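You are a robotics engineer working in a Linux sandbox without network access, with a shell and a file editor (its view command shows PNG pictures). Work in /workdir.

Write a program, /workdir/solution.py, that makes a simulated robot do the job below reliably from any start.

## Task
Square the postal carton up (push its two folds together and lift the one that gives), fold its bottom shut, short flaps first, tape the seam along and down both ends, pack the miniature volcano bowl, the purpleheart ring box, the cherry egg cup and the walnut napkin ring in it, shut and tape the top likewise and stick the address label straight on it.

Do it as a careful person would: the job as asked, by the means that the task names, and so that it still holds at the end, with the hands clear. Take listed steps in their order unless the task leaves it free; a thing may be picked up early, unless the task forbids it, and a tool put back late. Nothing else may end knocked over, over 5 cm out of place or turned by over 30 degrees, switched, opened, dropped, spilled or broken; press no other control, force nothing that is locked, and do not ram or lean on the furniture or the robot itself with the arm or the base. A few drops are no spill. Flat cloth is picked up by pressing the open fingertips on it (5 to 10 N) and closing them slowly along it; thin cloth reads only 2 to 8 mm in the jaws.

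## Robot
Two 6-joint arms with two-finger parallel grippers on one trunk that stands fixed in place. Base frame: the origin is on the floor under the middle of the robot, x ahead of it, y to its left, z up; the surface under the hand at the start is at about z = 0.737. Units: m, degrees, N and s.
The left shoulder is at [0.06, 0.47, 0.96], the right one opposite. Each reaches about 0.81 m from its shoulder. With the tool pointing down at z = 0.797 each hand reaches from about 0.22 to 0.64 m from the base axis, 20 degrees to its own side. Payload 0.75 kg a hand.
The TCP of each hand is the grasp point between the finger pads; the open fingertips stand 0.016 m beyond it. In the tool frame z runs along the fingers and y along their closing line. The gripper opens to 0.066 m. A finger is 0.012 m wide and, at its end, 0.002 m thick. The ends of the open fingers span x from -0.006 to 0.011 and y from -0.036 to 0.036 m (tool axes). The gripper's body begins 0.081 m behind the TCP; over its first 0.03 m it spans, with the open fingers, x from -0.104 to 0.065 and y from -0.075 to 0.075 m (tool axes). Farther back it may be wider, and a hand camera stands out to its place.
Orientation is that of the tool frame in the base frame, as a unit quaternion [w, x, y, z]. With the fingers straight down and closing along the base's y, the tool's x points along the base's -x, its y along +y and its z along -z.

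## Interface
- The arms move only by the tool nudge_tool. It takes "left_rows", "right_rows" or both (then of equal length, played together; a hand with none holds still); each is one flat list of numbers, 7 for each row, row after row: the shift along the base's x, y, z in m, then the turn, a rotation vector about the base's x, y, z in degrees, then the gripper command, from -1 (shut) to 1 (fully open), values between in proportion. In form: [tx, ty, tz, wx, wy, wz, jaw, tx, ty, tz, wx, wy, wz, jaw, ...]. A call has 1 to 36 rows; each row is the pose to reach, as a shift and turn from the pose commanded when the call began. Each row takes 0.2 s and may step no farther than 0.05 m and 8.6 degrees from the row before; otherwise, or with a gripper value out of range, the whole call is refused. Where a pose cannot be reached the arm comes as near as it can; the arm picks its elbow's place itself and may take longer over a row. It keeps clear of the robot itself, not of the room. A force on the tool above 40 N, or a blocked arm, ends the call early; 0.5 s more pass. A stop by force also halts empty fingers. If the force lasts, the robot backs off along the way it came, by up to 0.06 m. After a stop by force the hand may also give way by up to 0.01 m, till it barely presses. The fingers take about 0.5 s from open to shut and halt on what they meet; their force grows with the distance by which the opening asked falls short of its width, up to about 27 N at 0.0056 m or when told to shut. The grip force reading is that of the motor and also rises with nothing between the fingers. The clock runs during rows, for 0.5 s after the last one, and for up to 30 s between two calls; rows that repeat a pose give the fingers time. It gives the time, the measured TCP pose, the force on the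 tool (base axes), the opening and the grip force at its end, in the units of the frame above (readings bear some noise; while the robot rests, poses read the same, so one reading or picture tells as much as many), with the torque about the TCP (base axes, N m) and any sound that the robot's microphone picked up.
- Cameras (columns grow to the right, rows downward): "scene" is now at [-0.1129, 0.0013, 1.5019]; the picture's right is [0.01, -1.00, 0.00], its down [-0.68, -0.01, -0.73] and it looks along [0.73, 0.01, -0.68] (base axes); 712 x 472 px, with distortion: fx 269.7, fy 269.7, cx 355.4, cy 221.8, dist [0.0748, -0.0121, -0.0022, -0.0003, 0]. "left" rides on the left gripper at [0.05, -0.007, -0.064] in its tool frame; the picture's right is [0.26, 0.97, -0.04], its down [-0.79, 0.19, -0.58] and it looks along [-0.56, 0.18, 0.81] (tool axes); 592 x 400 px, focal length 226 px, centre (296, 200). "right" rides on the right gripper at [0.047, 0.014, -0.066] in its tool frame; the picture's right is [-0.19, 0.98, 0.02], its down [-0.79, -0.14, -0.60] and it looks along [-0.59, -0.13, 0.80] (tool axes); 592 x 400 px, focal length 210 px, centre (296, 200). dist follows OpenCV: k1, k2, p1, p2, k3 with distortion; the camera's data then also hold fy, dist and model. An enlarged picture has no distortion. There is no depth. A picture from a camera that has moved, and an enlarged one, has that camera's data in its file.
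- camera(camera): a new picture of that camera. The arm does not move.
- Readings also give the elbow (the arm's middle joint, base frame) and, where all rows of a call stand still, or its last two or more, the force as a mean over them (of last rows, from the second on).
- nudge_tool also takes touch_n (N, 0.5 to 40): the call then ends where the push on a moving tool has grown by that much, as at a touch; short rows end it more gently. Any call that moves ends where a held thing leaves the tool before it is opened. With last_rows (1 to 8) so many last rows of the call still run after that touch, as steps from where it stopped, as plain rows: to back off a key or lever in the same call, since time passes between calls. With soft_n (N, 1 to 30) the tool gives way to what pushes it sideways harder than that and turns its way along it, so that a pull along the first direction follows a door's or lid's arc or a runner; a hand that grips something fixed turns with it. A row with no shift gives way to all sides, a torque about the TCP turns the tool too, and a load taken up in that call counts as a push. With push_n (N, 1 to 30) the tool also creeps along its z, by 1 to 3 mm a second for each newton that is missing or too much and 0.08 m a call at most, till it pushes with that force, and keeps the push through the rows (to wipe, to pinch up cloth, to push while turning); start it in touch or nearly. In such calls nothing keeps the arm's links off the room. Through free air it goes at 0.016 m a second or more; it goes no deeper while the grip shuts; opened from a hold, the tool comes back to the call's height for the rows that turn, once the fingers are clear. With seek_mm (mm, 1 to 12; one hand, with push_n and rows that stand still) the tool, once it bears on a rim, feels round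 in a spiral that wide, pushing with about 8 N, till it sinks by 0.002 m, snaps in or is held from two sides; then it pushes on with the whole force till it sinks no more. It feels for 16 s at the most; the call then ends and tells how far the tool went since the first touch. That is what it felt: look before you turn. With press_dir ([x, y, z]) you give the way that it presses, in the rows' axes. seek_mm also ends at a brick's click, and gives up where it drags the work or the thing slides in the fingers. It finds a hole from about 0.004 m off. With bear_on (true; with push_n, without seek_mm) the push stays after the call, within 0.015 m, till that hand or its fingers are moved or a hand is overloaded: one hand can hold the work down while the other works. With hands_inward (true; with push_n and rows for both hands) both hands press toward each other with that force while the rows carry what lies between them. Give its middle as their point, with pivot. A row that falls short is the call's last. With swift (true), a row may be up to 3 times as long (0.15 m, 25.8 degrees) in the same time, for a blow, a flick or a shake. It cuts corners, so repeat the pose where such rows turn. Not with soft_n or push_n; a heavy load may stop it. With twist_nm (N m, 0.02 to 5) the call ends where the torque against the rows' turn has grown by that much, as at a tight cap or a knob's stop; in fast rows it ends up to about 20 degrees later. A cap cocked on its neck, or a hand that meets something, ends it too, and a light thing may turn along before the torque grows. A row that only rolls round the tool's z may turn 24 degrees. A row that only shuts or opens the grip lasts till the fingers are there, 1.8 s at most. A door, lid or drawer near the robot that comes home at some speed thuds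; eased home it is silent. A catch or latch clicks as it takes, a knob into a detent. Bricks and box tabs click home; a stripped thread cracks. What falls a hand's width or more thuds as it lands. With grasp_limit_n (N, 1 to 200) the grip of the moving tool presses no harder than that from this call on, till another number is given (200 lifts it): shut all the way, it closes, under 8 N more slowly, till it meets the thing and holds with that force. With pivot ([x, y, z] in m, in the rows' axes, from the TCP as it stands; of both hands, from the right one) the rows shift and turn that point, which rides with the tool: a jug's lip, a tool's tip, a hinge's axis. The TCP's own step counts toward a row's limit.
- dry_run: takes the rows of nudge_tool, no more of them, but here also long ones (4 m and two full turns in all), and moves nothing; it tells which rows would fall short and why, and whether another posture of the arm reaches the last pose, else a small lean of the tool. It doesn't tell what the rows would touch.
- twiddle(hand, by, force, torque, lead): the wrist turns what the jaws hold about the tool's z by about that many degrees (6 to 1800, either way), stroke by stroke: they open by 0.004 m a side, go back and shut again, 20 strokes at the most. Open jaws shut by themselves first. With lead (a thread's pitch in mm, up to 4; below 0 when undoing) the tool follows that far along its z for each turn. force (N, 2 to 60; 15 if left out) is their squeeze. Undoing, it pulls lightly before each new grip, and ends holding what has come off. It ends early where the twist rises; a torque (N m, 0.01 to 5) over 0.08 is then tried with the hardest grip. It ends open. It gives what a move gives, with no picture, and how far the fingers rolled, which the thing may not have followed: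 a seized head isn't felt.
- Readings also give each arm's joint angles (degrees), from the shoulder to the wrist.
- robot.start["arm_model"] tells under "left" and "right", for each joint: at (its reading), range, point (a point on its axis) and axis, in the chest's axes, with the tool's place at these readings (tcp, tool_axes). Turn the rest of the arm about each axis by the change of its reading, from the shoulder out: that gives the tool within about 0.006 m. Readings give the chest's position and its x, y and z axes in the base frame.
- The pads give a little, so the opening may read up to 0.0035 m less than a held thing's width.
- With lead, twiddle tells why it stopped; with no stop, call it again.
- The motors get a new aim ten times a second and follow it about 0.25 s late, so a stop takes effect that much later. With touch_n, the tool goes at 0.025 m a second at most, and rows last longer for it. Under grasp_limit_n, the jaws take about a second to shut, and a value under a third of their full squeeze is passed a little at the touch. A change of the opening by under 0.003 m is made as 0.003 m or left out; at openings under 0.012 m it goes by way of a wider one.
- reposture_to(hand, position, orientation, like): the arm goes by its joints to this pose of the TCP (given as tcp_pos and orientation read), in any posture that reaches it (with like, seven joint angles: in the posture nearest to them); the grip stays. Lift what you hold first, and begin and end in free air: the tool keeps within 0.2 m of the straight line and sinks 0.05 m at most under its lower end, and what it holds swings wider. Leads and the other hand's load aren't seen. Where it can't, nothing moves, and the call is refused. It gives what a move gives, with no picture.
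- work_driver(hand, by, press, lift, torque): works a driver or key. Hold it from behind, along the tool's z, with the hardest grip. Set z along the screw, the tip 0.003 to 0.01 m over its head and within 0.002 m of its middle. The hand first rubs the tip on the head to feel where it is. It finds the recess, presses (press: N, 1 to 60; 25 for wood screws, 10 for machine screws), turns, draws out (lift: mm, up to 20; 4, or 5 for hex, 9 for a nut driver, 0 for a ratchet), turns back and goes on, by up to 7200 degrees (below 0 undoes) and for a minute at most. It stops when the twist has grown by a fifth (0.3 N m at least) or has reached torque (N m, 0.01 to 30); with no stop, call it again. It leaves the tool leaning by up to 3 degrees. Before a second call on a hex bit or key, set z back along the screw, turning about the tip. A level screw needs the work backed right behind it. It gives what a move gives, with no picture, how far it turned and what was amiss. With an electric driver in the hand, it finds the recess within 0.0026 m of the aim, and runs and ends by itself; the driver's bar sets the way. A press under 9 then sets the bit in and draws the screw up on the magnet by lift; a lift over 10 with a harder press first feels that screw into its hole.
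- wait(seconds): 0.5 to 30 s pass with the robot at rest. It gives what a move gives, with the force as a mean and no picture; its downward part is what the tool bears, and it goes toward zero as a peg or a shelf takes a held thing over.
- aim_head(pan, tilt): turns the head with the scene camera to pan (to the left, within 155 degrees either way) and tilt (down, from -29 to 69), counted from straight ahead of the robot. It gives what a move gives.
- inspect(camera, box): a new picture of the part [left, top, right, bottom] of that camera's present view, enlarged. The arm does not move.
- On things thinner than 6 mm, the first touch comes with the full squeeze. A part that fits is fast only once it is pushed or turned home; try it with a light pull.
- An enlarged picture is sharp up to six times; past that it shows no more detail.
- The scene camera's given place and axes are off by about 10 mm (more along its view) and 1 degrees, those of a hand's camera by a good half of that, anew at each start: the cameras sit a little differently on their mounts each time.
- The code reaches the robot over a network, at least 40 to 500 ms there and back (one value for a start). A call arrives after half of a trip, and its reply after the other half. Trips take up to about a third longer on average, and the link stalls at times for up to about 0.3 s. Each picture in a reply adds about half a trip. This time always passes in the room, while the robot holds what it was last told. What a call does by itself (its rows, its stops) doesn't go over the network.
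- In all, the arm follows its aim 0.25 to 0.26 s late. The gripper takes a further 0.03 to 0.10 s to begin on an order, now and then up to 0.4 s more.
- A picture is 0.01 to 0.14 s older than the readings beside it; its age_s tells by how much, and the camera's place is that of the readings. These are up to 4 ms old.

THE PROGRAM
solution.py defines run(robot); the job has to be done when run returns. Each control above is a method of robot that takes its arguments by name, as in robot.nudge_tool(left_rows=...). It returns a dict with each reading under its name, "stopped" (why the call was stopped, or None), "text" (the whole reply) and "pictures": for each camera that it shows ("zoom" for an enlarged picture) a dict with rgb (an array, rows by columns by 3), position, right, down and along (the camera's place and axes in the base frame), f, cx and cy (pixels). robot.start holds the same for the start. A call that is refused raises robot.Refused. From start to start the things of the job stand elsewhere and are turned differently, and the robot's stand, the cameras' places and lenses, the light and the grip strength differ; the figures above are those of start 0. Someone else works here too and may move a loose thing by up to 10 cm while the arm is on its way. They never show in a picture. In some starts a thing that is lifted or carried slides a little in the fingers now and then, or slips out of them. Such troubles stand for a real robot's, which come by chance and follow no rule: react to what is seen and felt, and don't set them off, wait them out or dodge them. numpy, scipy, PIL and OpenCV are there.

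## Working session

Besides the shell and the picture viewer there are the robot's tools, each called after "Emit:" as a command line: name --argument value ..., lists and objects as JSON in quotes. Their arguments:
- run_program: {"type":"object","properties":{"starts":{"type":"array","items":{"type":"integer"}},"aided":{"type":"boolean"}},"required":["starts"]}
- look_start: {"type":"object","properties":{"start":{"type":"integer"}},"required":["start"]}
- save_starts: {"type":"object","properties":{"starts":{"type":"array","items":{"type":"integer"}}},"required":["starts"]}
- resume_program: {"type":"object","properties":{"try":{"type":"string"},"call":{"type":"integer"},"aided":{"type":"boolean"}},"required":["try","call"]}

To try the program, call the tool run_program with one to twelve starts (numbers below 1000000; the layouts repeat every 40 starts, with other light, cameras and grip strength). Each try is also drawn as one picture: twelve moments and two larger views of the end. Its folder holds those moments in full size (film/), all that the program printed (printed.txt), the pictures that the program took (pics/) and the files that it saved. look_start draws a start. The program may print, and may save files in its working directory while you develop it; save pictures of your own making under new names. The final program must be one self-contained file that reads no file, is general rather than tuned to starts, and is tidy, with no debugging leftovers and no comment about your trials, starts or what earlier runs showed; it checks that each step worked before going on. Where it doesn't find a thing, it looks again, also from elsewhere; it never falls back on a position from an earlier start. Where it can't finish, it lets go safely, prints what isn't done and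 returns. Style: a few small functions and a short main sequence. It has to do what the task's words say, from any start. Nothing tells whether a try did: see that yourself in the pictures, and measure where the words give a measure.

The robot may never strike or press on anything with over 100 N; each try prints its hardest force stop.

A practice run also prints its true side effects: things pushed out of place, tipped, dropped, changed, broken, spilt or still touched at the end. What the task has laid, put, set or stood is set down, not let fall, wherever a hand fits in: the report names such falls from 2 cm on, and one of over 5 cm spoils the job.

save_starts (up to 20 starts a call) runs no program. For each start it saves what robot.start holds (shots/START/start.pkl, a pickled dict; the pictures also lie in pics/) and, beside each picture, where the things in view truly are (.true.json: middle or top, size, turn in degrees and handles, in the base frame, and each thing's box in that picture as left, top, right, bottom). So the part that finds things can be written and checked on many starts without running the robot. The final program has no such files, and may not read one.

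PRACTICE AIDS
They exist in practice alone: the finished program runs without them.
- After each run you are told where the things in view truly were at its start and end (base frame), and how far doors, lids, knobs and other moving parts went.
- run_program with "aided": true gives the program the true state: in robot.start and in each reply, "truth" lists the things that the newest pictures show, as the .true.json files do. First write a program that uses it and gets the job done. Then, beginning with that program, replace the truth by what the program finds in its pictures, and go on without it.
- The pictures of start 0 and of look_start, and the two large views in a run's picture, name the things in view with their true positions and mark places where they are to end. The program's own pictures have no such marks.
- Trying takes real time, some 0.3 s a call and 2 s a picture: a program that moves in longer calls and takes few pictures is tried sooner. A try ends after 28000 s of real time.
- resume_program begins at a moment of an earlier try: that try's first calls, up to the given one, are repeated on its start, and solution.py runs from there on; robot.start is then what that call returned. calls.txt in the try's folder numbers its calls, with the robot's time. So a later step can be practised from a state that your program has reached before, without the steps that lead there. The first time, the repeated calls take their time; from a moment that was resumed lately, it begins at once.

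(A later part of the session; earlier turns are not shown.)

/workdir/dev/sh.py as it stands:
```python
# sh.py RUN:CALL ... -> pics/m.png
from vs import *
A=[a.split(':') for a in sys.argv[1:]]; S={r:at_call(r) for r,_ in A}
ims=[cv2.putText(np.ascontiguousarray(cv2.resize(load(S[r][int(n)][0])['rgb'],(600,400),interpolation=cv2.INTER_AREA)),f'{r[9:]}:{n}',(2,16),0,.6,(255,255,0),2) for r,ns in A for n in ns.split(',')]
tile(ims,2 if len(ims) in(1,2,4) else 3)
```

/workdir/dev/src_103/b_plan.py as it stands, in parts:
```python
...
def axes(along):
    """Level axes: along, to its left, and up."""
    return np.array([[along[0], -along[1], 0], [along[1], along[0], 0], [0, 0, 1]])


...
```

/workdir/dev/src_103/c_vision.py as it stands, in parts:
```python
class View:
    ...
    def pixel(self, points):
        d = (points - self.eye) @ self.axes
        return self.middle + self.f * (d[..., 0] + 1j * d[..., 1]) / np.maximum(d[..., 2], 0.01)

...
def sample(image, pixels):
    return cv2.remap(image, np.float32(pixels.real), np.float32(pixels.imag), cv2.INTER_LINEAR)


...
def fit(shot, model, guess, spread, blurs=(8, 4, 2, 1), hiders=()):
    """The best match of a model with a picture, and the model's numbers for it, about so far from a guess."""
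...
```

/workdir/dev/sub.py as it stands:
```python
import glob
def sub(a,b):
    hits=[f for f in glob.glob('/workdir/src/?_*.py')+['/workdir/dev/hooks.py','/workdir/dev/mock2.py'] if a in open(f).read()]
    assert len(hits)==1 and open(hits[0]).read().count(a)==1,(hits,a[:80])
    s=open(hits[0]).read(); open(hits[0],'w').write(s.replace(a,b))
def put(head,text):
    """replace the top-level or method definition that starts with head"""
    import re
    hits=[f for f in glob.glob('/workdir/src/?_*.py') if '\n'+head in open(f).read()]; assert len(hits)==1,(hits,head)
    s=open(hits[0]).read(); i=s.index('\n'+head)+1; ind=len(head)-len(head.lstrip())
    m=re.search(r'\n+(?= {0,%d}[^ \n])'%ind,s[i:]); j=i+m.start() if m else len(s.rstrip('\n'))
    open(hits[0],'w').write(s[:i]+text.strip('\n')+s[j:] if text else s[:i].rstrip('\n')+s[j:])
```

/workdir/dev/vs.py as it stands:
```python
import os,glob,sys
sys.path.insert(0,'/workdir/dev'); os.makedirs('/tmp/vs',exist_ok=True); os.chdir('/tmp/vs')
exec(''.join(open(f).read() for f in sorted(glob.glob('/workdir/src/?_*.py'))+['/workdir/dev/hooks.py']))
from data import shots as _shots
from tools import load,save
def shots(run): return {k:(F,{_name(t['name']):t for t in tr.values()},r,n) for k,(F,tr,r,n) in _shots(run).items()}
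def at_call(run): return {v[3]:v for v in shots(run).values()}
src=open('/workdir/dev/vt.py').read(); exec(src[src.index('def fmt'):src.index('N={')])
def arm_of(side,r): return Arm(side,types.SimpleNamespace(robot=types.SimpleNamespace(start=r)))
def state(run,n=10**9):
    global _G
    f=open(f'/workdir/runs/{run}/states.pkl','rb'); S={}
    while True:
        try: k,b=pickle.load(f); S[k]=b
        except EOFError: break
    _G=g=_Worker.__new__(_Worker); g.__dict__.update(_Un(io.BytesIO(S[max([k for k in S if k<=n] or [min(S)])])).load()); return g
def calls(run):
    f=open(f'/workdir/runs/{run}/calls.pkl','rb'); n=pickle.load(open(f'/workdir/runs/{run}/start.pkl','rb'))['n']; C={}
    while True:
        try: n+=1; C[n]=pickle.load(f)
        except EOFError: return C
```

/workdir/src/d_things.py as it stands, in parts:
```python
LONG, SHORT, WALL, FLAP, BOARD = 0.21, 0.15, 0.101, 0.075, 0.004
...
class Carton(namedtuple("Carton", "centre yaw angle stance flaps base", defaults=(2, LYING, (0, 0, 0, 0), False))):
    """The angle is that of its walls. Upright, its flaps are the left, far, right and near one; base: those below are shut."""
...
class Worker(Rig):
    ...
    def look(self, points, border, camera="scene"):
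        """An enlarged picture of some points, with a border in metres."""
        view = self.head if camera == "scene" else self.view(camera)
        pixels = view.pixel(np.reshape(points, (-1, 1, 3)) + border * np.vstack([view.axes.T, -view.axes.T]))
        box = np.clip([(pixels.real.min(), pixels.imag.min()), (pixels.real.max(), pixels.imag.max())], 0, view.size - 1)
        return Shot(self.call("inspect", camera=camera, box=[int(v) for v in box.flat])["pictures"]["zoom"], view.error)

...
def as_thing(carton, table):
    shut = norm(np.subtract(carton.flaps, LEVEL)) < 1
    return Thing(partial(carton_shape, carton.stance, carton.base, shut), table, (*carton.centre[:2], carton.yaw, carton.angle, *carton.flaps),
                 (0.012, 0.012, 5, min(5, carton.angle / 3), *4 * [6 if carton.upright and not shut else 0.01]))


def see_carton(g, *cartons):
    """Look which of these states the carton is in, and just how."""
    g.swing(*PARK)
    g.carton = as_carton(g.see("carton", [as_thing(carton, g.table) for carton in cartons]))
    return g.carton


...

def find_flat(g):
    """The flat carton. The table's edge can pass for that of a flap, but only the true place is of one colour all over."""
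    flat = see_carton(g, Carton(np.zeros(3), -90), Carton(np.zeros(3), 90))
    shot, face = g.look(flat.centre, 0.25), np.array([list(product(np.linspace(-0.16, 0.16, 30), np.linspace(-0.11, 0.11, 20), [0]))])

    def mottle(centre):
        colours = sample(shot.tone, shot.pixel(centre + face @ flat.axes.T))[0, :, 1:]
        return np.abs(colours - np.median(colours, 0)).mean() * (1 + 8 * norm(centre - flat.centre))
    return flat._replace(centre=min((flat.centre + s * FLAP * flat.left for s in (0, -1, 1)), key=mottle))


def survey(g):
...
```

```bash
cd /workdir/dev && export OMP_NUM_THREADS=1 && python3 - <<'E'
from sub import *
put('def find_flat(','''def find_flat(g):
    """The flat carton. Its slots and the table's edge can pass for its outline, but only the true place is of one colour all over."""
    flat = see_carton(g, Carton(np.zeros(3), -90), Carton(np.zeros(3), 90))
    shot, face = g.look(flat.centre, 0.39), np.array([list(product(np.linspace(-0.16, 0.16, 30), np.linspace(-0.11, 0.11, 20), [0]))])

    def mark(carton):
        thing, colours = as_thing(carton, g.table), sample(shot.tone, shot.pixel(carton.centre + face @ flat.axes.T))[0, :, 1:]
        return fit(shot, thing.model, thing.place, thing.spread, (3, 1))[0] / np.abs(colours - np.median(colours, 0)).mean()
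    shifts = product((0, -SHORT, SHORT, -LONG, LONG), (0, -FLAP, FLAP), [0])
    return max((flat._replace(centre=flat.centre + flat.axes @ shift) for shift in shifts), key=mark)
''')
E
grep -n "==" ../runs/118_start286/log.txt | tail -14;  awk '/^== 11 /{p=1} p' ../runs/118_start286/log.txt | cut -c1-170 | head -70
```

```text
170:== 8 pack_one #1 call 561 t 929 cpu 109
180:== 9 pack_one #0 call 585 t 978 cpu 112
187:== 9 pack_one #1 call 606 t 1008 cpu 117
195:== 10 pack_one #0 call 627 t 1052 cpu 119
203:== 10 pack_one #1 call 645 t 1075 cpu 123
210:== 10 pack_one #2 call 661 t 1104 cpu 125
219:== 11 fold_short_flaps #0 call 681 t 1147 cpu 129
222:== 12 fold_long_flaps #0 call 690 t 1177 cpu 131
225:== 13 tape #0 call 699 t 1207 cpu 133
289:== 13 tape #1 call 858 t 1425 cpu 162
302:== 13 tape #2 call 894 t 1497 cpu 166
319:== 13 tape #3 call 937 t 1590 cpu 174
332:== 13 tape #4 call 973 t 1661 cpu 179
350:== 13 tape #5 call 1021 t 1776 cpu 191
== 11 fold_short_flaps #0 call 681 t 1147 cpu 129
  686 short: 440 -47 794 yaw -21 tilt 90 a 88 bf90 bl90 br90 tf-15 tl155 tr138 | l 9 2 1 F -2 4 4 g 25 | r 12 1 14 F -1 -3 10 g 29
  690 carton 0.60 414 -119 -22 88 -16 84 -25 90 | e 1 2 yaw -22 tilt 90 a 88 tb-25 tr83
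== 12 fold_long_flaps #0 call 690 t 1177 cpu 131
  696 long: 461 -19 794 yaw -19 tilt 90 a 88 bb90 bf90 bl90 tb69 tf90 tl90 tr90 | l 0 1 -2 F -1 -2 8 g 65 | r 6 4 11 F 0 1 13 g 66
  699 carton 0.47 437 -90 -19 88 51 88 41 89 | e 0 1 yaw -19 tilt 90 a 88 tb39 tr88
== 13 tape #0 call 699 t 1207 cpu 133
  !! centre box 37 35 -19 0
  701 carton 0.47 437 -90 -19 88 52 88 41 89 | e 0 1 yaw -19 tilt 90 a 88 bb90 bf90 tb39 tf52 tl90 tr88
  705 tipped: 447 -59 794 yaw -21 tilt 90 a 88 bb90 bf90 bl90 tb38 tf52 tl90 tr88 | l 12 9 -5 F 4 -3 -5 g 53 | r -2 0 -4 F 0 1 -3 g 53
  708 carton 0.52 422 -130 -21 88 52 88 40 89 | e 1 1 yaw -21 tilt 90 a 88 tb38 tr88
  709 tape gun 0.73 493 -471 38 | e 4 1 yaw 37
  712 tape gun 0.72 494 -471 38 | e 5 1 yaw 37
  719 0.70 held 153 28 129 rot -2 -4 2 e 3 4 10
  723 carton 0.23 421 -128 -29 80 87 87 75 90 | e -6 -14 yaw -21 tilt 90 a 88 bb90 bl90 tb39 tf84 tl91 tr89
  726 0.67 e -1 4 1 box -0 -4 -15 TRUE -136 33 10 miss 3 38 1 lag -3 4 -1 fix -2 -30 -1
  728 0.69 e -3 3 0 box -1 -5 -14 TRUE -139 -31 12 miss -1 -25 2 lag -2 2 2 fix -1 -10 -2
  730 0.69 e -2 1 1 box -0 -5 -14 TRUE -127 -17 10 miss 11 -13 0 lag 10 -4 2 fix -10 0 -2
  732 0.60 e -5 3 1 box 0 -5 -14 TRUE -136 -13 -61 miss -0 -6 0 lag 6 -5 5 fix -10 5 -2
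  734 0.59 e -5 4 -0 box 0 -5 -14 TRUE -134 -7 -63 miss 0 0 -0 lag 8 -5 1 fix -10 5 -2
  737 0.57 e -5 3 1 box 0 -5 -14 TRUE -121 -6 -63 miss -0 0 -0 lag 22 -7 4 fix 6 5 -2
  739 0.59 e -4 3 0 box -0 -5 -14 TRUE -120 -6 -42 miss -0 2 0 lag 10 -4 4 fix 13 4 -2
  741 0.63 e -4 3 0 box -4 -4 -14 TRUE -120 -11 -23 miss 0 -2 -0 lag 9 1 1 fix 19 5 -2
  745 0.66 e -4 -1 1 box -3 -3 -14 TRUE -104 5 12 miss -11 6 -3 lag 1 5 1 fix -1 0 0
  747 0.64 e -1 2 1 box -5 -5 -15 TRUE -97 0 14 miss 2 8 0 lag -0 5 2 fix -3 -6 -0
  749 0.67 e -2 0 2 box -3 -4 -15 TRUE -101 -11 13 miss -5 -8 -1 lag -3 2 1 fix 2 -0 0
  752 0.62 e -2 2 2 box -3 -5 -13 TRUE -81 -2 -4 miss 16 5 -1 lag 10 2 0 fix -9 -4 0
  754 0.65 e -3 -0 1 box -3 -4 -13 TRUE -68 -3 -3 miss -2 -1 -1 lag 6 4 0 fix -8 -3 0
  756 0.65 e -0 -0 1 box -1 -4 -14 TRUE -38 -3 -4 miss 2 -1 -1 lag 7 3 -0 fix -9 -2 0
  758 0.60 e -2 1 2 box -1 -4 -14 TRUE -9 -1 -5 miss 0 1 -1 lag 8 4 0 fix -10 -3 0
  763 0.65 e -1 1 2 box -7 -11 -14 TRUE -20 -3 15 miss 7 6 0 lag 7 -0 1 fix -15 -8 -0
  765 0.65 e -1 1 2 box -7 -12 -14 TRUE -29 -19 15 miss -4 -9 1 lag 7 -2 2 fix -12 -0 -1
  767 0.66 e -1 2 1 box -8 -12 -14 TRUE -25 -11 16 miss 2 -1 1 lag 9 -2 3 fix -14 1 -2
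  770 0.65 e 1 1 2 box -7 -11 -14 TRUE -21 -13 -4 miss 7 -3 -1 lag 16 -4 2 fix -18 3 -0
  772 0.63 e -1 2 1 box -8 -11 -14 TRUE -3 -4 -4 miss -5 6 -1 lag 7 4 0 fix -15 -2 -0
  775 0.66 e -1 0 1 box -7 -11 -14 TRUE -27 -11 15 miss -1 -3 -0 lag 7 -3 3 fix -13 3 -2
  778 0.66 e -1 1 0 box -8 -11 -14 TRUE -18 -11 -4 miss 9 -1 -1 lag 14 -4 1 fix -18 4 -1
  780 0.64 e -1 0 1 box -7 -12 -14 TRUE -1 -2 -4 miss -4 7 -1 lag 8 5 1 fix -15 -2 -0
  783 0.67 e 0 1 1 box -7 -12 -14 TRUE -29 -11 15 miss -2 -1 -1 lag 5 -3 2 fix -11 4 -1
  786 0.66 e -1 2 1 box -8 -11 -14 TRUE -18 -10 -5 miss 9 1 -2 lag 11 -2 1 fix -17 3 -1
  788 0.63 e -0 0 2 box -7 -12 -14 TRUE 2 -3 -5 miss -1 7 -1 lag 7 5 0 fix -17 -1 -0
  791 0.66 e -2 2 1 box -7 -11 -14 TRUE -21 -12 16 miss 4 -2 1 lag 7 -4 3 fix -14 6 -2
  794 0.65 e -1 1 1 box -7 -12 -14 TRUE -16 -8 -4 miss 10 2 -1 lag 15 -2 2 fix -21 4 -1
  796 0.64 e -1 1 2 box -8 -12 -14 TRUE -2 -4 -4 miss -4 6 -1 lag 7 3 0 fix -18 0 -1
  798 0.64 e -0 3 2 box -8 -11 -14 TRUE 29 -9 -5 miss -2 3 -1 lag 6 4 0 fix -17 -2 -0
  800 0.63 e -0 3 2 box -1 -3 -14 TRUE 59 -11 -5 miss -8 -2 -1 lag 5 5 -0 fix -11 -0 -1
  802 0.62 e -1 2 2 box -0 4 -14 TRUE 102 -13 -4 miss 4 -4 -1 lag 6 2 0 fix -14 2 -1
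  807 0.64 e -2 0 1 box -3 -10 -14 TRUE 143 12 -49 miss 5 27 -20 lag 5 8 3 fix -18 -19 14
  adopt 8 -6 -6
  809 0.65 e -1 -1 4 box -1 -11 -14 TRUE 134 -9 -20 miss -5 3 12 lag -4 5 9 fix 4 -2 -10
  811 0.65 e -2 -0 2 box -0 -11 -14 TRUE 140 -14 -32 miss 0 -1 -2 lag -4 2 7 fix 4 -2 -8
  814 0.65 e -1 -1 3 box -1 -11 -14 TRUE 121 -9 -31 miss 0 3 -1 lag -8 5 12 fix -2 -4 -8
  816 0.64 e -2 -2 1 box -6 -11 -14 TRUE 121 -10 -52 miss 5 1 -3 lag -2 4 10 fix -3 -5 -5
<rip>   818 0.64 e -1 -2 1 box -5 -11 -14 TRUE 122 -6 -72 miss 4 6 -5 lag 1 1 12 fix -2 -9 -2
  821 0.64 e -2 -2 2 box -5 -11 -14 TRUE 146 0 -60 miss 10 12 -19 lag -1 3 1 fix -4 -11 7
  823 0.64 e -1 -2 1 box -2 -11 -14 TRUE 144 -10 -39 miss 6 1 1 lag 7 1 5 fix -9 -12 6
  826 0.64 e -1 -1 2 box -4 -11 -14 TRUE 123 5 -50 miss 5 18 -1 lag 1 6 7 fix -8 -25 7
  adopt 10 -9 -4
  829 0.64 e 0 -1 3 box -1 -11 -14 TRUE 132 -12 -17 miss -6 0 14 lag -3 1 12 fix 5 -0 -11
  831 0.64 e -0 -2 5 box -1 -11 -14 TRUE 142 -6 -36 miss 4 5 -2 lag -2 5 6 fix 1 -4 -9
  833 0.66 e -1 -0 4 box -1 -11 -14 TRUE 144 -15 -29 miss 5 -2 3 lag 4 3 10 fix -3 -3 -12
  836 0.63 e -0 -2 6 box -1 -12 -14 TRUE 122 -17 -34 miss 1 -5 1 lag 1 1 13 fix -3 -3 -13
  838 0.64 e -1 -3 2 box -1 -12 -14 TRUE 121 -13 -51 miss 0 -2 -2 lag 0 0 15 fix -3 -1 -11
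  840 0.62 e -2 -2 3 box -5 -12 -14 TRUE 122 -14 -69 miss 4 -2 -0 lag -0 -1 14 fix -3 -0 -11
<snap>   hang 13 -7
  853 gun back: 473 -477 771 yaw 39 tilt 0 z -3 55 tip 449 -526 154 | l 1 2 1 F -1 1 -3 g 53 | r 6 2 -3 F 0 0 -3 g 53
  856 carton 0.46 422 -114 -24 88 52 88 32 89 | e 0 1 yaw -25 tilt 90 a 88 tb30 tr87
  857 carton 0.30 422 -114 -24 88 90 90 90 90 | e 1 2 yaw -25 tilt 90 a 88 tb30 tr87
  covered -3 -2 -3 -4 -35 -62 -39 -38 -2 0 2 3
  covered 1 -0 -1 0 -0 0 0 1 1 1 2 19
```

```bash
cd /workdir && cat src/g_tape.py
```

```text
ROLLER, NOSE, GRIP, TAIL = np.array([[0.141, -0.05, 0.029], [0.153, -0.05, 0], [-0.05, -0.017, 0.023], [-0.12, -0.017, 0.024]])
SIDES = [Pose(up * Z, turn(Y, -pitch) @ turn(X, roll)) for roll, pitch, up in ((0, 0, 0), (180, 4, 0.056), (-90, 20, 0.05), (90, 7, 0.045))]
GUN = Tool(np.array([0.142, 0.036, 0.136]), np.array([0.085, -0.02, 0.085]), 4.4)
DROOP = turn((4, 1, 2.5), -4.8) @ turn(Y, -48) @ turn(X, 180)
HELD = Pose(GUN.tip - DROOP @ ROLLER, DROOP)


def on_gun(gun, droop, slip=0.0):
    """The right hand on the handle of the tape gun, which has its nose on the table and droops by an angle."""
    return Pose(gun.p + gun.R @ (NOSE + turn(Y, droop) @ (GRIP - slip * X - NOSE)), tool_axes(-Z, gun.R[:, 0]), SHUT)


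def wrist_within(arm, pose, sign):
    """The pose with the wrist rolled one way round, and short of its stop."""
    q = arm.angles(pose)
    if q is None:
        raise Failed("the tape gun is out of reach")
    sign = sign or np.sign(q[6])
    q[6] = sign * min(sign * q[6] % 360, 173)
    return pose._replace(R=arm.pose(q).R), sign


def gun_way(arm, gun, slip=0.0, droop=48):
    """The hand lifts the handle, and the gun droops in the fingers until the handle rests against the hand."""
    sign = wrist_within(arm, on_gun(gun, 0), 0)[1]
    way = [wrist_within(arm, on_gun(gun, angle, slip), sign)[0] for angle in np.linspace(0, droop, 5)]
    return way + [above(way[-1], 0.04)]


def topple_gun(g, gun):
    """Push the gun, which stands on its edge, over onto its plate."""
    start, end = (tip_at(gun.p + gun.R @ (0.037, 0.009, z) + 0.03 * Z, tool_axes(slope(X, -75), -X), SHUT) for z in (0.09, 0))
    g.approach("tape gun", right=above(start, 0.1))
    g.right.move(start, end, above(end), step=0.01)


def turn_gun_over(g, gun):
    """Let the gun hang from the end of its handle, and lay it down the other way."""
    along, arm = unit(gun.R[:, 0] * (1, 1, 0)), g.right
    hands = [Pose(gun.p + gun.R @ TAIL, turn(Z, yaw) @ tool_axes(slope(along, pitch), along), SHUT) for pitch in (-90, -115, -65) for yaw in (0, 15)]
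    grip, hanging = max(([hand, shifted(hand, 0.14 * along + 0.32 * Z)] for hand in hands), key=partial(ease, arm))
    way = [Pose((0.56, -0.45, g.table) + turn(Y, angle) @ (TAIL - NOSE), tool_axes(slope(X, -90 + angle / 3), -X), SHUT) for angle in range(90, -1, -10)]
    g.approach("tape gun", right=above(grip, 0.1)._replace(jaw=OPEN))
    arm.move(grip._replace(jaw=OPEN), grip, step=0.012, hold=3, grasp_limit_n=10)
    check_grip(arm, "tape gun", 0.012)
    arm.move(hanging, step=0.015)
    note(g, 'hanging', 'tape gun')  # dbg
    arm.swing(above(way[0], 0.05))
    arm.move(*way, way[-1]._replace(jaw=OPEN), step=0.012, hold=3)
    arm.move(above(arm.goal), grasp_limit_n=200)


def recover_gun(g):
    """Find the gun that has slipped from the hand, on whichever side it lies, and get it onto its plate."""
    for _ in range(4):
        g.swing(*PARK)
        last = g.things["tape gun"]
        thing = g.see("tape gun", [last._replace(shape=partial(placed, rigid_shape("tape gun"), side), place=(*last.place[:2], yaw))
                                   for side in SIDES for yaw in (0, 180)])
        gun = moved(thing.shape.args[1], thing.pose.R, 0 * Z, thing.pose.p)
        log('  !! fallen gun', fmt(gun.p * 1000), fmt(gun.R[:, 2] * 100))  # dbg
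        if gun.R[2, 2] > 0.5:
            return gun
        (topple_gun if gun.R[2, 2] > -0.5 else turn_gun_over)(g, gun)
    raise Failed("the tape gun lies on the wrong side")


def take_gun(g):
    gun = recover_gun(g) if g.gun_out else g.see("tape gun").pose
    if norm(gun.p - g.gun_home.pose.p) > 0.04 and not g.gun_out:
        g.gun_home = g.things["tape gun"]
    way, arm = gun_way(g.right, gun), g.right
    g.approach("tape gun", right=above(way[0], 0.15)._replace(jaw=OPEN))
    arm.move(above(way[0], 0.045)._replace(jaw=0.6), free=True)
    arm.move(way[0]._replace(jaw=0.6), way[0], step=0.012, hold=3, grasp_limit_n=10)
    check_grip(arm, "tape gun", 0.012)
    arm.tool, g.gun_out = GUN, True
    arm.move(*way[1:], step=0.015, hold=5)
    arm.move(way[-1], above(way[0], 0.3), step=0.02, grasp_limit_n=200)
    g.swing(*PARK)


def see_hang(g):
    """Look how far the held gun has slid along its handle, and how far it droops."""
    def model(slip, *turns):
        R = g.right.R @ DROOP @ Rot.from_rotvec(np.radians(turns)).as_matrix()
        return placed(rigid_shape("tape gun"), Pose(g.right.p - R @ (GRIP - slip * X), R))
    guesses = (0.012, 0, 0, 0), (0.04, 0, 25, 0), (0.08, 0, 35, 0)
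    shot = g.look(np.vstack([corners(model(*guess)) for guess in guesses]), 0.04)
    slip, _, droop, _ = best_of(fit(shot, model, guess, (0.012, 8, 10, 8), (16, 8, 4, 2)) for guess in guesses)[1]
    log('  hang', fmt(V(slip * 1000, droop)))  # dbg
    return slip, 48 + droop


def put_gun(g):
    """Lay the gun back in its place. One that has slid in the fingers is laid down under the hand, to be taken anew."""
    arm, home = g.right, g.gun_home
    arm.move(PARK[1]._replace(jaw=SHUT))
    slip, droop = see_hang(g)
    slid = slip > 0.03 or droop > 58
    g.things["tape gun"] = gun = home._replace(place=(0.475, home.place[1], 180)) if slid else home
    way = (gun_way(arm, gun.pose, slip, droop) if slid else gun_way(arm, gun.pose, 0.012))[::-1]
    arm.swing(above(way[0], 0.03) if slid else above(way[-1], 0.3))
    arm.move(*way[:2], step=0.02)
    arm.tool = FINGERS
    arm.move(*way[2:], step=0.012, grasp_limit_n=10)
    arm.move(way[-1]._replace(jaw=0.6), hold=2, grasp_limit_n=200)
    arm.move(above(arm.goal, 0.15))
    g.gun_out = slid
    note(g, 'gun back', 'tape gun')  # dbg


def tidy_up(g):
    if g.gun_out:
        take_gun(g)
        put_gun(g)


def on_lid(box, along, across, force=0.0):
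    """Both left fingers on the shut flaps, so far toward the robot and to the right."""
    return tip_at(box.lid - along * box.seam - across * box.left + 0.006 * Z, tool_axes(slope(-box.left, -30), -Z), 0.6, -force * Z)


def see_shut(g, flaps):
    match, thing = g.look_closely("carton", [as_thing(g.carton._replace(flaps=flaps), g.table)])
    seen(g, 'carton', thing, match)  # dbg
    return as_carton(thing)


def hold_flaps(g):
    """Lay the left fingers across both long flaps, at the near end of the seam."""
    on = partial(on_lid, g.carton, 0.065)
    g.left.swing(above(on(0.03), 0.085))
    g.left.move(above(on(0.03), 0.06), free=True)
    g.left.move(above(on(0.03), 0.035), on(0.014, 8), on(0.014, 12), step=0.008)
    box = see_shut(g, 4 * [88])
    if min(box.flaps[::2]) < 72:
        raise Failed("the long flaps did not stay down")
    g.hoped, g.carton = [box._replace(flaps=g.carton.flaps)], box._replace(flaps=LEVEL)


def hold_box(g):
    """Move the left fingers to the left flap, clear of the tape."""
    on = partial(on_lid, g.carton, 0.015, -0.056)
    g.left.move(above(g.left.goal, 0.02), above(on(), 0.018), step=0.015, free=True)
    g.left.move(on(), on(13), step=0.008)


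class Taping:
    """Steers the roller of the held gun by sight. Places are (toward the robot, right, up) from the middle of the lid."""

    def __init__(self, g):
        self.g, self.arm, self.held, self.error = g, g.right, HELD, np.zeros(6)
        self.match, self.error = self.find(g.look(corners(self.model(*self.error)), 0.05))
        note_gun(self, self.match, True)  # dbg
        if self.match < 0.35 or norm(self.error[3:]) > 14:
            raise Failed("the tape gun hangs askew")
        self.adopt()
        hold_flaps(g)
        self.box = g.carton

    def find(self, shot, hiders=()):
        return fit(shot, self.model, np.zeros(6), (0.003, 0.003, 0.003, 8, 8, 8), (16, 8, 4, 2, 1), hiders)

    def adopt(self):
        """Take the way in which the gun was last seen to sit in the hand as given."""
        gun, arm = self.gun(self.error), self.arm
        self.held, self.error, self.fix = Pose((gun.p - arm.p) @ arm.R, arm.R.T @ gun.R), np.zeros(6), np.zeros(3)
        arm.tool = GUN._replace(tip=self.held.p + self.held.R @ ROLLER)

    def gun(self, error):
        """The gun's pose, if the hand is off by a shift and the gun has turned in it about its own axes."""
        R = self.arm.R @ Rot.from_rotvec(self.held.R @ np.radians(error[3:])).as_matrix()
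        return Pose(self.arm.p + error[:3] + R @ self.held.p, R @ self.held.R)

    def model(self, *error):
        return placed(rigid_shape("tape gun"), self.gun(error))

    def sight(self):
        """Look where the box is, and at which place the roller."""
        g, box = self.g, as_thing(self.g.carton, self.g.table)
        shot, hiders = g.look(corners([*self.model(*self.error), *box.parts[::3]]), 0.025), [corners(box.parts)]
        found = [fit(shot, self.model, guess, (0.002, 0.002, 0.002, 5, 5, 2.5), hiders=hiders) for guess in (self.error, np.zeros(6))]
        match, self.error = best_of(found if best_of(found)[0] > 0.7 * self.match else [*found, self.find(shot, hiders)])
        x, y, yaw = fit(shot, lambda *place: box.model(*place, *box.place[3:]), box.place[:3], (0.004, 0.004, 2), hiders=self.model(*self.error))[1]
        g.carton, gun = g.carton._replace(centre=np.array([x, y, g.carton.centre[2]]), yaw=yaw), self.gun(self.error)
        note_gun(self, match, False)  # dbg
        if match < 0.5 * self.match or norm(g.carton.centre - self.box.centre) > 0.02:
            raise Failed("the tape gun or the box gave way")
        return (gun.p + gun.R @ ROLLER - g.carton.lid) @ axes(-g.carton.seam)

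    def pose(self, place, tilt, push=NO_PUSH):
        """The hand's pose for a place of the roller. The gun leans toward the robot by the tilt, as far as the arm allows."""
        B = axes(-self.g.carton.seam)
        R = B @ turn(Y, tilt) @ np.column_stack([-Z, -X, Y]) @ turn(Y, max(0, tilt - 10) / 15) @ self.held.R.T
        pose = Pose(self.g.carton.lid + B @ (place + self.fix) - R @ self.arm.tool.tip, R, SHUT, B @ push)
        return pose if 20 < tilt < 60 or ease(self.arm, [pose]) > 0.6 else self.pose(place, tilt + np.sign(40 - tilt), push)

    def go(self, *steps, step=0.006):
        self.arm.move(*(self.pose(*s) for s in steps), step=step)

    def correct(self, place, normal=NO_PUSH, gain=1.0):
        """Look how far the roller is from a place, and allow for that from now on.

        Along a normal it is the push that counts, and behind the box only the way to the side can be seen."""
        arm, miss = self.arm, (self.sight() - place) * (Y if max(place[::2]) < 0 else 1)
        lag = (arm.p - arm.goal.p + (arm.R - arm.goal.R) @ arm.tool.tip) @ axes(-self.g.carton.seam)
        self.fix += gain * (normal * ((lag + miss) @ normal) - miss)
        log('miss', fmt(miss * 1000), 'lag', fmt(lag * 1000), 'fix', fmt(self.fix * 1000))  # dbg
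        if np.abs(self.fix).max() > 0.07:
            raise Failed("the tape gun does not follow the seam")
        return miss

    def aim(self, place, tilt):
        """Take the roller to a place in free air."""
        for _ in range(3):
            if norm(self.error[3:]) > 9:
                log('  adopt', fmt(self.error[3:]))  # dbg
                self.adopt()
            self.go((place, tilt), step=0.015)
            if norm(self.correct(place, gain=0.8) / (2, 1, 2)) < 0.004:
                break

    def set_on(self, place, tilt, normal, drift):
        """Bring the roller up to the card, so far aside as it drifts when it is pressed on."""
        self.aim(place + 0.018 * normal, tilt)
        self.fix[1] -= drift
        self.go((place, tilt))

    def roll(self, start, end, tilt, normal, force, stride):
        """Press the roller on and roll it in strides. Where it strays or sticks it is set on anew, since dragging would twist the gun."""
        places, way, k, drift = np.linspace(start, end, int(np.ceil(norm(end - start) / stride)) + 1), unit(end - start), 0, 0.0
        for _ in range(7):
            self.set_on(places[k] - (0.008 * way if k else 0), tilt, normal, drift)
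            free, first = self.fix + drift * Y, k
            for k in range(first, len(places)):
                self.go((places[k], tilt, force * (0.2 * way - normal)))
                miss = self.correct(places[k], normal, 0.7)
                astray = abs(miss[1]) > 0.006 or miss @ way < -0.012
                if astray:
                    break
            self.arm.move(shifted(self.arm.goal, axes(-self.g.carton.seam) @ normal * 0.012)._replace(push=NO_PUSH), step=0.006)
            self.fix += normal * ((free - self.fix) @ normal) if not astray else free - self.fix
            if not astray:
                return
            k, drift = max(k - 1, 0), drift + np.clip(0.7 * miss[1], -0.004, 0.004) * (k == first)
        raise Failed("the tape gun does not follow the seam")


def tape(g):
    """Hold the long flaps down, roll tape up the far end, along the seam and down the near end, and cut it there."""
    def at(along, height):
        return np.array([along, 0.003 if along < 0 else 0.0015 if height > 0 else -0.0015, height])
    take_gun(g)
    t, end = Taping(g), LONG / 2 + BOARD + 0.012
    t.go((at(-0.14, 0.03) + 0.14 * Y, 6), step=0.02)
    t.aim(at(-0.14, 0.025), 6)
    t.roll(at(-end, -0.048), at(-end, -0.006), 6, -X, 4.5, 0.021)
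    t.go((at(-end - 0.015, 0.028), 6))
    t.roll(at(-0.095, 0.012), at(-0.01, 0.012), 6, Z, 6.5, 0.03)
    hold_box(g)
    t.roll(at(-0.02, 0.012), at(0.098, 0.012), 6, Z, 6.5, 0.03)
    t.go((at(0.1, 0.026), 15), (at(0.11, 0.03), 60), (at(end + 0.025, 0.026), 84), step=0.012)
    g.left.move(g.left.goal._replace(push=g.left.goal.push - 4 * g.carton.seam))
    t.roll(at(end, -0.014), at(end, -0.052), 84, X, 5, 0.022)
    t.go((at(end, -0.052), 59, -2 * X), (at(end, -0.052), 44, -2 * X), (at(end - 0.005, -0.052), 33, -2 * X))
    t.go((at(0.16, -0.05), 30), (at(0.16, 0.08), 30), step=0.015)
    g.left.move(g.left.goal._replace(push=-10 * Z), above(g.left.goal))
    put_gun(g)


def covered(shot, box, start, end, slack):
    """Whether a strip that is more orange than the card runs all the way between two places of the box, give or take some sideways."""
    line = box.lid + np.linspace(start, end, 12) @ [box.seam, Z]

    def orange(*offsets):
        return sample(shot.tone, shot.pixel(line[:, None] + np.outer(offsets, box.left))).mean(1) @ (0, 1, 1)
    marks = max((orange(c - 0.014, c - 0.008, c + 0.008, c + 0.014) - orange(c - 0.045, c - 0.035, c + 0.035, c + 0.045)
                 for c in np.linspace(-slack, slack, 9)), key=np.mean)
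    log('  covered', fmt(marks * 100))  # dbg
    return np.sort(marks)[1] > 0.15


def taped(g):
    """Look at the seam and the near end with the head, and at the far end with the right hand's camera."""
    box, end = see_shut(g, LEVEL), LONG / 2 + BOARD
    shot = g.look(corners(g.things["carton"].parts[::3]), 0.02)
    if not (covered(shot, box, (0.098, 0), (-0.098, 0), 0.005) & covered(shot, box, (-end, -0.008), (-end, -0.045), 0.005)):
        return False
    g.carton = box
    centre_box(g)
    box, side = g.carton, heading(g.carton.yaw - 35)
    g.right.swing(Pose(box.lid + end * box.seam + 0.055 * side + 0.04 * Z, tool_axes(slope(box.left, -78), side), OPEN))
    shot = g.look(box.lid + end * box.seam - 0.03 * Z, 0.09, "right")
    g.swing(*PARK)
    return covered(shot, box, (end, -0.012), (end, -0.028), 0.02)
```

```bash
cd /workdir/dev && export OMP_NUM_THREADS=1 && sed -n 160,219p ../runs/118_start286/log.txt | cut -c1-170; python3 sh.py 118_start286:681,686,690,696,699,758 && echo ok
```

```text
== 8 pack_one #0 call 541 t 905 cpu 104
  542 egg cup 0.78 423 189 4 | e -6 -0 yaw -93
  544 volcano bowl 0.55 508 184 52 | e -4 0 yaw -122
  pack egg cup -900 -900 -900
  shift egg cup left 423 189 745 -> 340 120 745 0 2 4 10 16 20 21 25 30 32 36 42 46 ease 100 100 -1.00
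  548 egg cup 0.77 423 189 4 | e -6 -0 yaw -93
  551 grip: 427 192 761 yaw -94 tilt 0 z -3 35 tip 423 190 11 | l -3 0 -3 F 2 -2 4 g 43
  556 put: 345 123 763 yaw -94 tilt 1 z -1 37 tip 341 121 13 | l -2 -1 -1 F 1 -1 2 g 43
  560 egg cup 0.78 341 122 7 | e -4 -1 yaw -94
  561 carton 0.48 406 -117 -21 87 -16 -0 -26 1 | e 1 1 yaw -22 tilt 90 a 88 tb-25
== 8 pack_one #1 call 561 t 929 cpu 109
  562 egg cup 0.78 341 122 15 | e -4 -1 yaw -94
  564 volcano bowl 0.55 508 184 51 | e -4 0 yaw -122
  pack egg cup 80 -900 -900
  in egg cup 12 16 -132
  search egg cup 0.46 0.80
  570 egg cup 0.78 341 122 19 | e -4 -1 yaw -94
  574 grip: 340 125 761 yaw -93 tilt 1 z -3 36 tip 346 132 15 | r 2 4 1 F 0 -1 1 g 44
  580 put: 391 -132 765 yaw 53 tilt 0 z 1 39 tip 386 -136 19 | r 4 3 -5 F 1 0 4 g 44
  585 carton 0.50 406 -117 -21 87 -16 -0 -26 0 | e 1 1 yaw -22 tilt 90 a 88 tb-25
== 9 pack_one #0 call 585 t 978 cpu 112
  587 volcano bowl 0.55 508 184 51 | e -4 0 yaw -122
  pack napkin ring -900 -900
  shift napkin ring left 476 110 745 -> 340 120 745 0 -6 -6 0 12 15 17 19 21 28 32 42 46 ease 100 100 -1.00
  595 grip: 476 111 759 yaw -178 tilt 0 z -3 31 tip 472 109 6 | l -1 1 -4 F -3 3 3 g 47
  600 put: 342 122 761 yaw -178 tilt 0 z -1 33 tip 337 119 9 | l -0 1 -2 F 0 -1 2 g 47
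  606 carton 0.50 406 -117 -21 87 -16 -0 -26 0 | e 1 1 yaw -22 tilt 90 a 88 tb-25
== 9 pack_one #1 call 606 t 1008 cpu 117
  608 volcano bowl 0.56 508 184 51 | e -4 0 yaw -122
  pack napkin ring 79 -900
  in napkin ring 9 -1 -54
  search napkin ring 0.51 0.81
  618 grip: 338 124 759 yaw -179 tilt 0 z -3 31 tip 346 133 16 | r 2 6 6 F -2 -5 2 g 47
  623 put: 441 -155 766 yaw 51 tilt 0 z 4 38 tip 448 -166 25 | r 6 7 5 F -1 1 6 g 47
  627 carton 0.51 406 -117 -21 87 -16 -0 -26 0 | e 1 1 yaw -22 tilt 90 a 88 tb-25
== 10 pack_one #0 call 627 t 1052 cpu 119
  628 volcano bowl 0.55 508 184 51 | e -4 0 yaw -122
  pack volcano bowl -900
  shift volcano bowl left 508 184 745 -> 340 120 745 20 -12 -11 -4 -1 4 7 13 20 23 28 33 42 ease 84 100 -1.00
  632 volcano bowl 0.54 508 184 51 | e -4 0 yaw -122
  635 grip: 510 186 752 yaw -124 tilt 0 z -3 17 tip 510 187 2 | l -0 1 -4 F -0 1 4 g 43
  640 put: 341 123 755 yaw -104 tilt 1 z -1 20 tip 341 122 5 | l -1 -1 -1 F 1 -0 2 g 43
  645 carton 0.51 406 -117 -21 87 -16 -0 -26 0 | e 1 2 yaw -22 tilt 90 a 88 tb-25
== 10 pack_one #1 call 645 t 1075 cpu 123
  pack volcano bowl 79
  in volcano bowl 11 -2 126
  649 volcano bowl 0.47 336 122 89 | e -5 -1 yaw -104
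  652 grip: 333 121 752 yaw -99 tilt 0 z -3 17 tip 343 136 16 | r 1 8 10 F 0 1 1 g 0
  653 FAILED the volcano bowl is not in the hand @939: 430 -46 794 yaw -22 tilt 90 a 88 bb90 bf90 bl90 br90 tf-16 | r 1 8 10 F 0 1 1 g 0
  661 carton 0.51 406 -117 -21 87 -16 -0 -26 0 | e 1 1 yaw -22 tilt 90 a 88 tb-25
== 10 pack_one #2 call 661 t 1104 cpu 125
  662 volcano bowl 0.59 329 120 87 | e -4 -1 yaw -99
  pack volcano bowl 73
  in volcano bowl 11 -2 126
  search volcano bowl 0.39 0.62
  672 grip: 331 121 752 yaw -99 tilt 0 z -3 17 tip 336 131 11 | r 5 5 5 F -1 -1 1 g 42
  !! tight swing right 8
  677 put: 379 -71 760 yaw -67 tilt 2 z 4 26 tip 378 -60 19 | r 6 3 4 F -0 0 4 g 42
  681 carton 0.52 405 -117 -21 88 -16 -1 -26 -0 | e 1 2 yaw -22 tilt 90 a 88 tb-25
== 11 fold_short_flaps #0 call 681 t 1147 cpu 129
ok
```

View /workdir/pics/m.png

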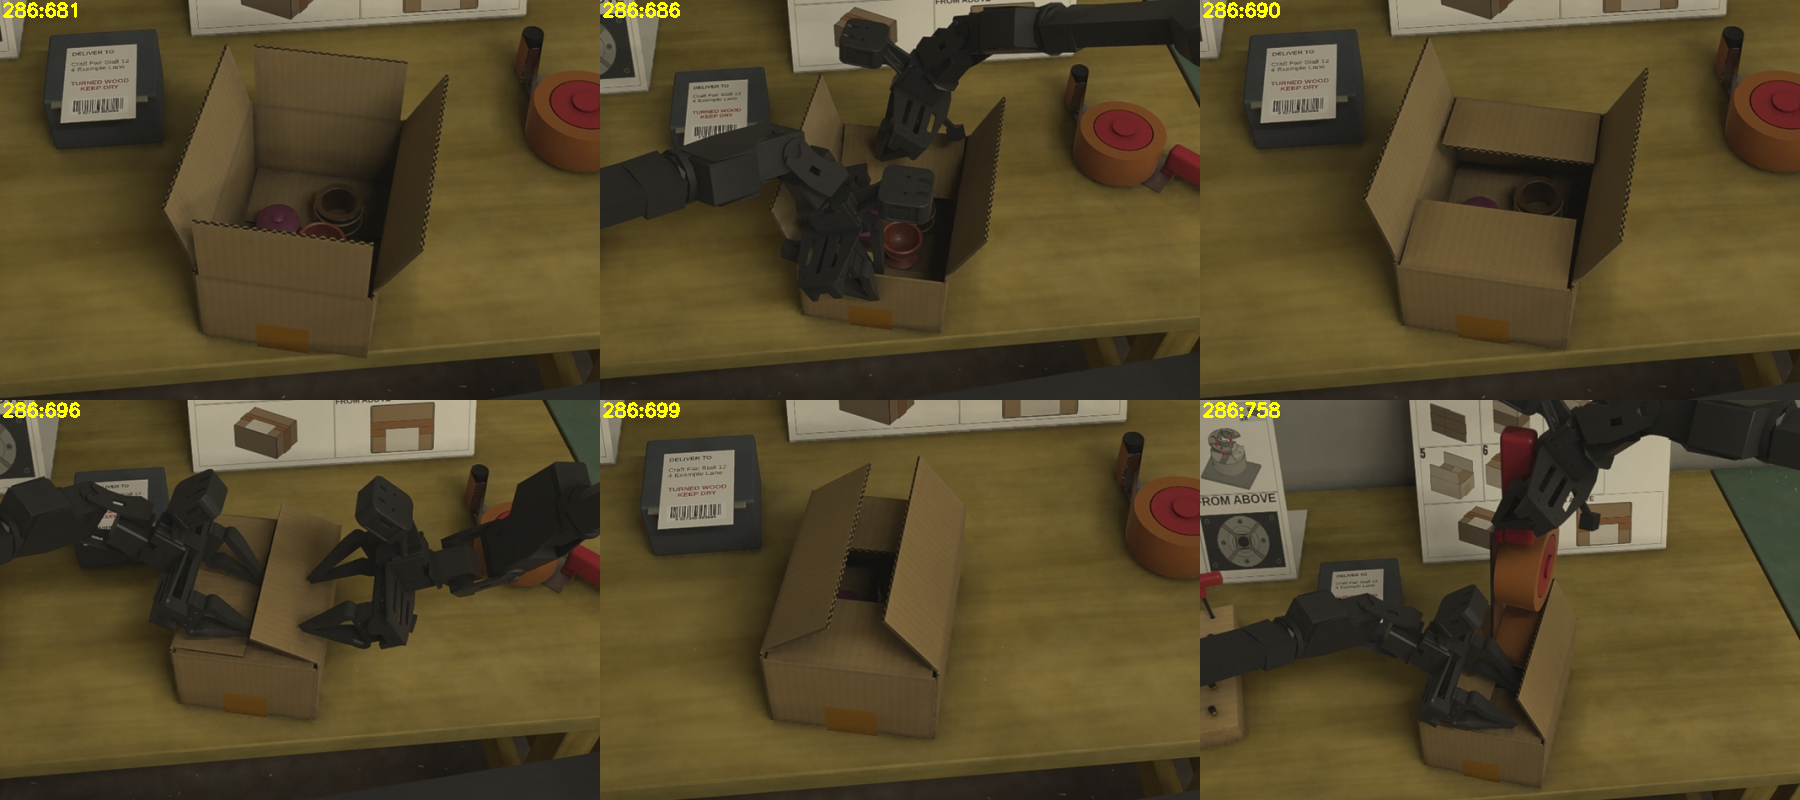

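```bash
cd /workdir && cat src/e_items.py; cd runs; echo; for f in 1[01]*/log.txt; do grep -A1 -E " held .* rot " $f | grep -E "carton 0" | awk '{print $3}'; done | sort | uniq -c | tr '\n' ' '; echo; echo long rest; for f in 1[01]*/log.txt; do grep -A1 -E "^ +[0-9]+ long:" $f | grep -E "carton 0" | awk '{print ($8<$10?$8:$10)}'; done | sort -n | uniq -c | tr '\n' ' '; echo; echo short rest top; for f in 1[01]*/log.txt; do awk '/^== 11 /{p=1} p' $f | grep -A1 -E "^ +[0-9]+ short:" | grep -E "carton 0" | awk '{print ($9<$11?$9:$11)}'; done | sort -n | uniq -c | tr '\n' ' '
```

```text
SLOTS = {BOWL: (-0.047, 0.032), CASE: (0.018, 0.034), CUP: (-0.01, -0.024), RING: (0.05, -0.034)}
PACKING_LEAN, PACKING_YAW, PADS = -24, 65, np.array([0.003, 0, -0.009])


def grips(item, lean, height=0.42):
    """Poses in which the middles of the open pads stand on either side of an item."""
    yaws = range(0, 360, 15) if item.half[0] < 0.002 else (-15, 0, 15, 165, 180, 195)
    point = item.centre + (item.top - item.centre[2] - 0.008) * height * Z
    hands = [turn(Z, bearing(item.along) + yaw) @ turn(Y, lean) @ DOWN for yaw in yaws]
    return [tip_at(point - R @ PADS * (1, 1, 0), R, OPEN) for R in hands]


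def check_grip(arm, name, width):
    if arm.gap < width:
        raise Failed(f"the {name} is not in the hand")


def pick(g, arm, name, grip):
    arm.swing(above(grip))
    g.approach(name, **{arm.side: above(grip, 0.042)})
    arm.move(grip, step=0.012)
    if arm.force[2] > 12:
        arm.move(above(grip))
        raise Failed(f"the fingers came down on the {name}")
    arm.move(grip._replace(jaw=SHUT), hold=3, grasp_limit_n=15)
    note(g, 'grip', name)  # dbg
    check_grip(arm, name, 0.025)
    arm.move(above(arm.goal), step=0.018)
    check_grip(arm, name, 0.025)


def put(arm, name, pose, height):
    """Set an item down, open the fingers just clear of it and go up."""
    arm.swing(above(pose, height)._replace(jaw=SHUT))
    arm.move(above(pose, 0.4 * height)._replace(jaw=SHUT), step=0.02, free=True)
    arm.move(pose._replace(jaw=SHUT), step=0.01)
    note(arm.rig, 'put', name)  # dbg
    check_grip(arm, name, 0.025)
    arm.move(pose._replace(jaw=min(OPEN, (arm.gap + 0.012) / 0.033 - 1)), hold=3, grasp_limit_n=200)
    arm.move(above(arm.goal, height), step=0.018)


def free_spots(g, thing, solids):
    """Spots on the table, each with a mark that is 0 if it looks bare but for a thing and has room around it, and less otherwise."""
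    spots = np.array(list(product(np.arange(0.28, 0.52, 0.01), np.arange(-0.04, 0.35, 0.01), [g.table])))
    shot, disc = g.look(spots, 0.05), np.array([r * heading(a) for r in (0.012, 0.024) for a in range(0, 360, 15)])
    shot.blank(thing.parts)
    spots = spots[spots[:, 0] > np.polyval(g.edge, spots[:, 1]) + 0.045]
    edges = sample(norm(cv2.GaussianBlur(shot.edges, (0, 0), 4), axis=-1), shot.pixel(spots[:, None] + disc)).max(1)
    room = np.min([distance(spots, solid._replace(top=9)) for solid in solids], 0)
    return zip(np.minimum(0, (room - 0.045) / 0.02) + np.minimum(0, 0.15 - edges) * 3, spots)


def shift_item(g, name, worth, better=lambda item: True):
    """Take an item to the better spot that is worth most, if there is one, turned as the right hand needs it for packing."""
    thing, solids = g.things[name], g.solids(name)
    item = thing.solid
    places = [(mark, item._replace(centre=spot, along=heading(PACKING_YAW))) for mark, spot in free_spots(g, thing, solids) if mark > -0.8]
    spots = sorted((mark + worth(there), *there.centre) for mark, there in places if better(there))[-12:]
    if not spots:
        log('  !! no better spot', name)  # dbg
        return

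    def room(arm, pose):
        return min(ease(arm, [pose, above(pose)], solids), 0.7) - pose.R[2, 2] / 2

    def ways(arm, lean):
        first, grip = best_of((room(arm, grip) - higher, grip) for higher, more in product((0, 0.25), (-5, 0, 5))
                              for grip in grips(item, lean + more, 0.42 + higher))
        for (mark, *spot), yaw in product(spots, range(-120, 121, 20)):
            place, askew = moved(grip, turn(Z, yaw), item.centre, np.array(spot)), abs(item.along @ heading(PACKING_YAW + 90 - yaw))
            yield first + room(arm, place) + mark - abs(yaw) / 1500 - 80 * item.half[0] * askew, (arm, grip, place, spot, yaw)
    arm, grip, place, spot, yaw = best_of(way for arm in g.arms for lean in range(-60, 46, 15) for way in ways(arm, lean))[1]
    log('  shift', name, arm.side, fmt(item.centre * 1000), '->', fmt(np.array(spot) * 1000), yaw, fmt([s[0] * 100 for s in spots]), 'ease', fmt([100 * ease(arm, [p, above(p)], solids) for p in (grip, place)]), f'{grip.R[2, 2]:.2f}')  # dbg
    if room(arm, grip) < -0.3:
        raise Failed(f"the {name} is out of reach")
    pick(g, arm, name, grip)
    put(arm, name, place, 0.08)
    g.things[name] = thing._replace(place=(*spot[:2], thing.place[2] + yaw, *thing.place[3:]))
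    g.swing(*PARK)
    g.see(name)


def packing_grip(g, item, solids):
    """How easily the right hand takes an item, leaning as it must in the box, and its grip for that."""
    def mark(pose):
        easy = min(ease(g.right, [pose, above(pose)], solids), 0.8)
        return easy - abs(g.right.angles(pose)[6]) / 1000 if easy > 0 else easy
    return best_of((mark(pose), pose) for pose in grips(item, PACKING_LEAN))


def box_walls(box):
    """The walls and the flaps of the upright box, as blocks."""
    sides = zip((box.left, box.seam, -box.left, -box.seam), box.flaps, 2 * ((SHORT, LONG), (LONG, SHORT)))
    points = [(box.lid + (span + BOARD) / 2 * out + r * slope(out, 90 + fold), out, length)
              for out, fold, (span, length) in sides for r in np.linspace(0, FLAP, 4)]
    return [Solid(point, out, (0, length / 2), BOARD / 2, point[2] + BOARD) for point, out, length in points]


def put_in(g, name, grip):
    """Lower an item to its own place on the floor of the box. The tall ones stand where the short flaps do not sweep."""
    box, walls = g.carton, box_walls(g.carton)
    spots = {other: [*box.centre[:2], g.table] + axes(box.seam) @ (*slot, 2 * BOARD + 0.002) for other, slot in SLOTS.items()}
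    packed = [bounds(placed(rigid_shape(other), Pose(spots[other], LYING)), 0) for other in ITEMS if other not in g.things]

    def room(pose):
        return min(0.012, margin(g.right.angles(pose)) / 500, *(clearance(above(pose, z), walls) for z in (0, 0.03, 0.06, 0.1)))
    place = max((moved(grip._replace(jaw=0.7), turn(Z, box.yaw + np.copysign(yaw, SLOTS[name][1])) @ turn(Y, PACKING_LEAN) @ DOWN @ grip.R.T,
                       g.things[name].solid.centre, spots[name]) for yaw in range(33, 148, 3)),
                key=lambda pose: room(pose) + 0.4 * min(0.004, clearance(pose, packed)))
    log('  in', name, round(1000 * room(place)), round(1000 * clearance(place, packed)), round(bearing(-place.R[:, 0]) - box.yaw))  # dbg
    pick(g, g.right, name, grip)
    try:
        put(g.right, name, place, 0.195)
    finally:
        if np.all(np.abs((g.right.tip - box.centre) @ axes(box.seam))[:2] < (LONG / 2, SHORT / 2)):
            del g.things[name]


def unpacked(g):
    return [name for name in ITEMS if name in g.things]


def pack_one(g):
    """Pack an item that the right hand can take; if there is none, bring one within its reach."""
    items = {name: g.see(name).solid for name in unpacked(g)}
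    options = {name: packing_grip(g, item, g.solids(name)) for name, item in items.items()}
    name = max(items, key=lambda name: options[name][0])
    log('  pack', name, fmt([100 * o[0] for o in options.values()]))  # dbg
    if options[name][0] > 0.2 - 0.1 * g.attempt:
        return put_in(g, name, options[name][1])
    name = max(items, key=lambda name: max(ease(g.left, [grip], g.solids(name)) for grip in grips(items[name], 0)) / 10
               - norm(items[name].centre[:2] - (0.3, 0.12)))
    solids = g.solids(name)
    shift_item(g, name, lambda item: packing_grip(g, item._replace(half=(0.003, 0)), solids)[0] - item.centre[0])

      1 0.17       1 0.18       1 0.21       2 0.22       3 0.23       3 0.24       4 0.26       4 0.27       9 0.28       6 0.29      10 0.30       5 0.31       7 0.32       9 0.33       5 0.34       6 0.35       8 0.36       6 0.37      11 0.38       9 0.39       6 0.40       9 0.41       6 0.42       5 0.43       2 0.44       3 0.45       4 0.46       1 0.47       1 0.49 
long rest
      1        1 41       1 46      27 52      85 53      21 54 
short rest top
      1 83      13 84      22 85      27 86       4 87 
```

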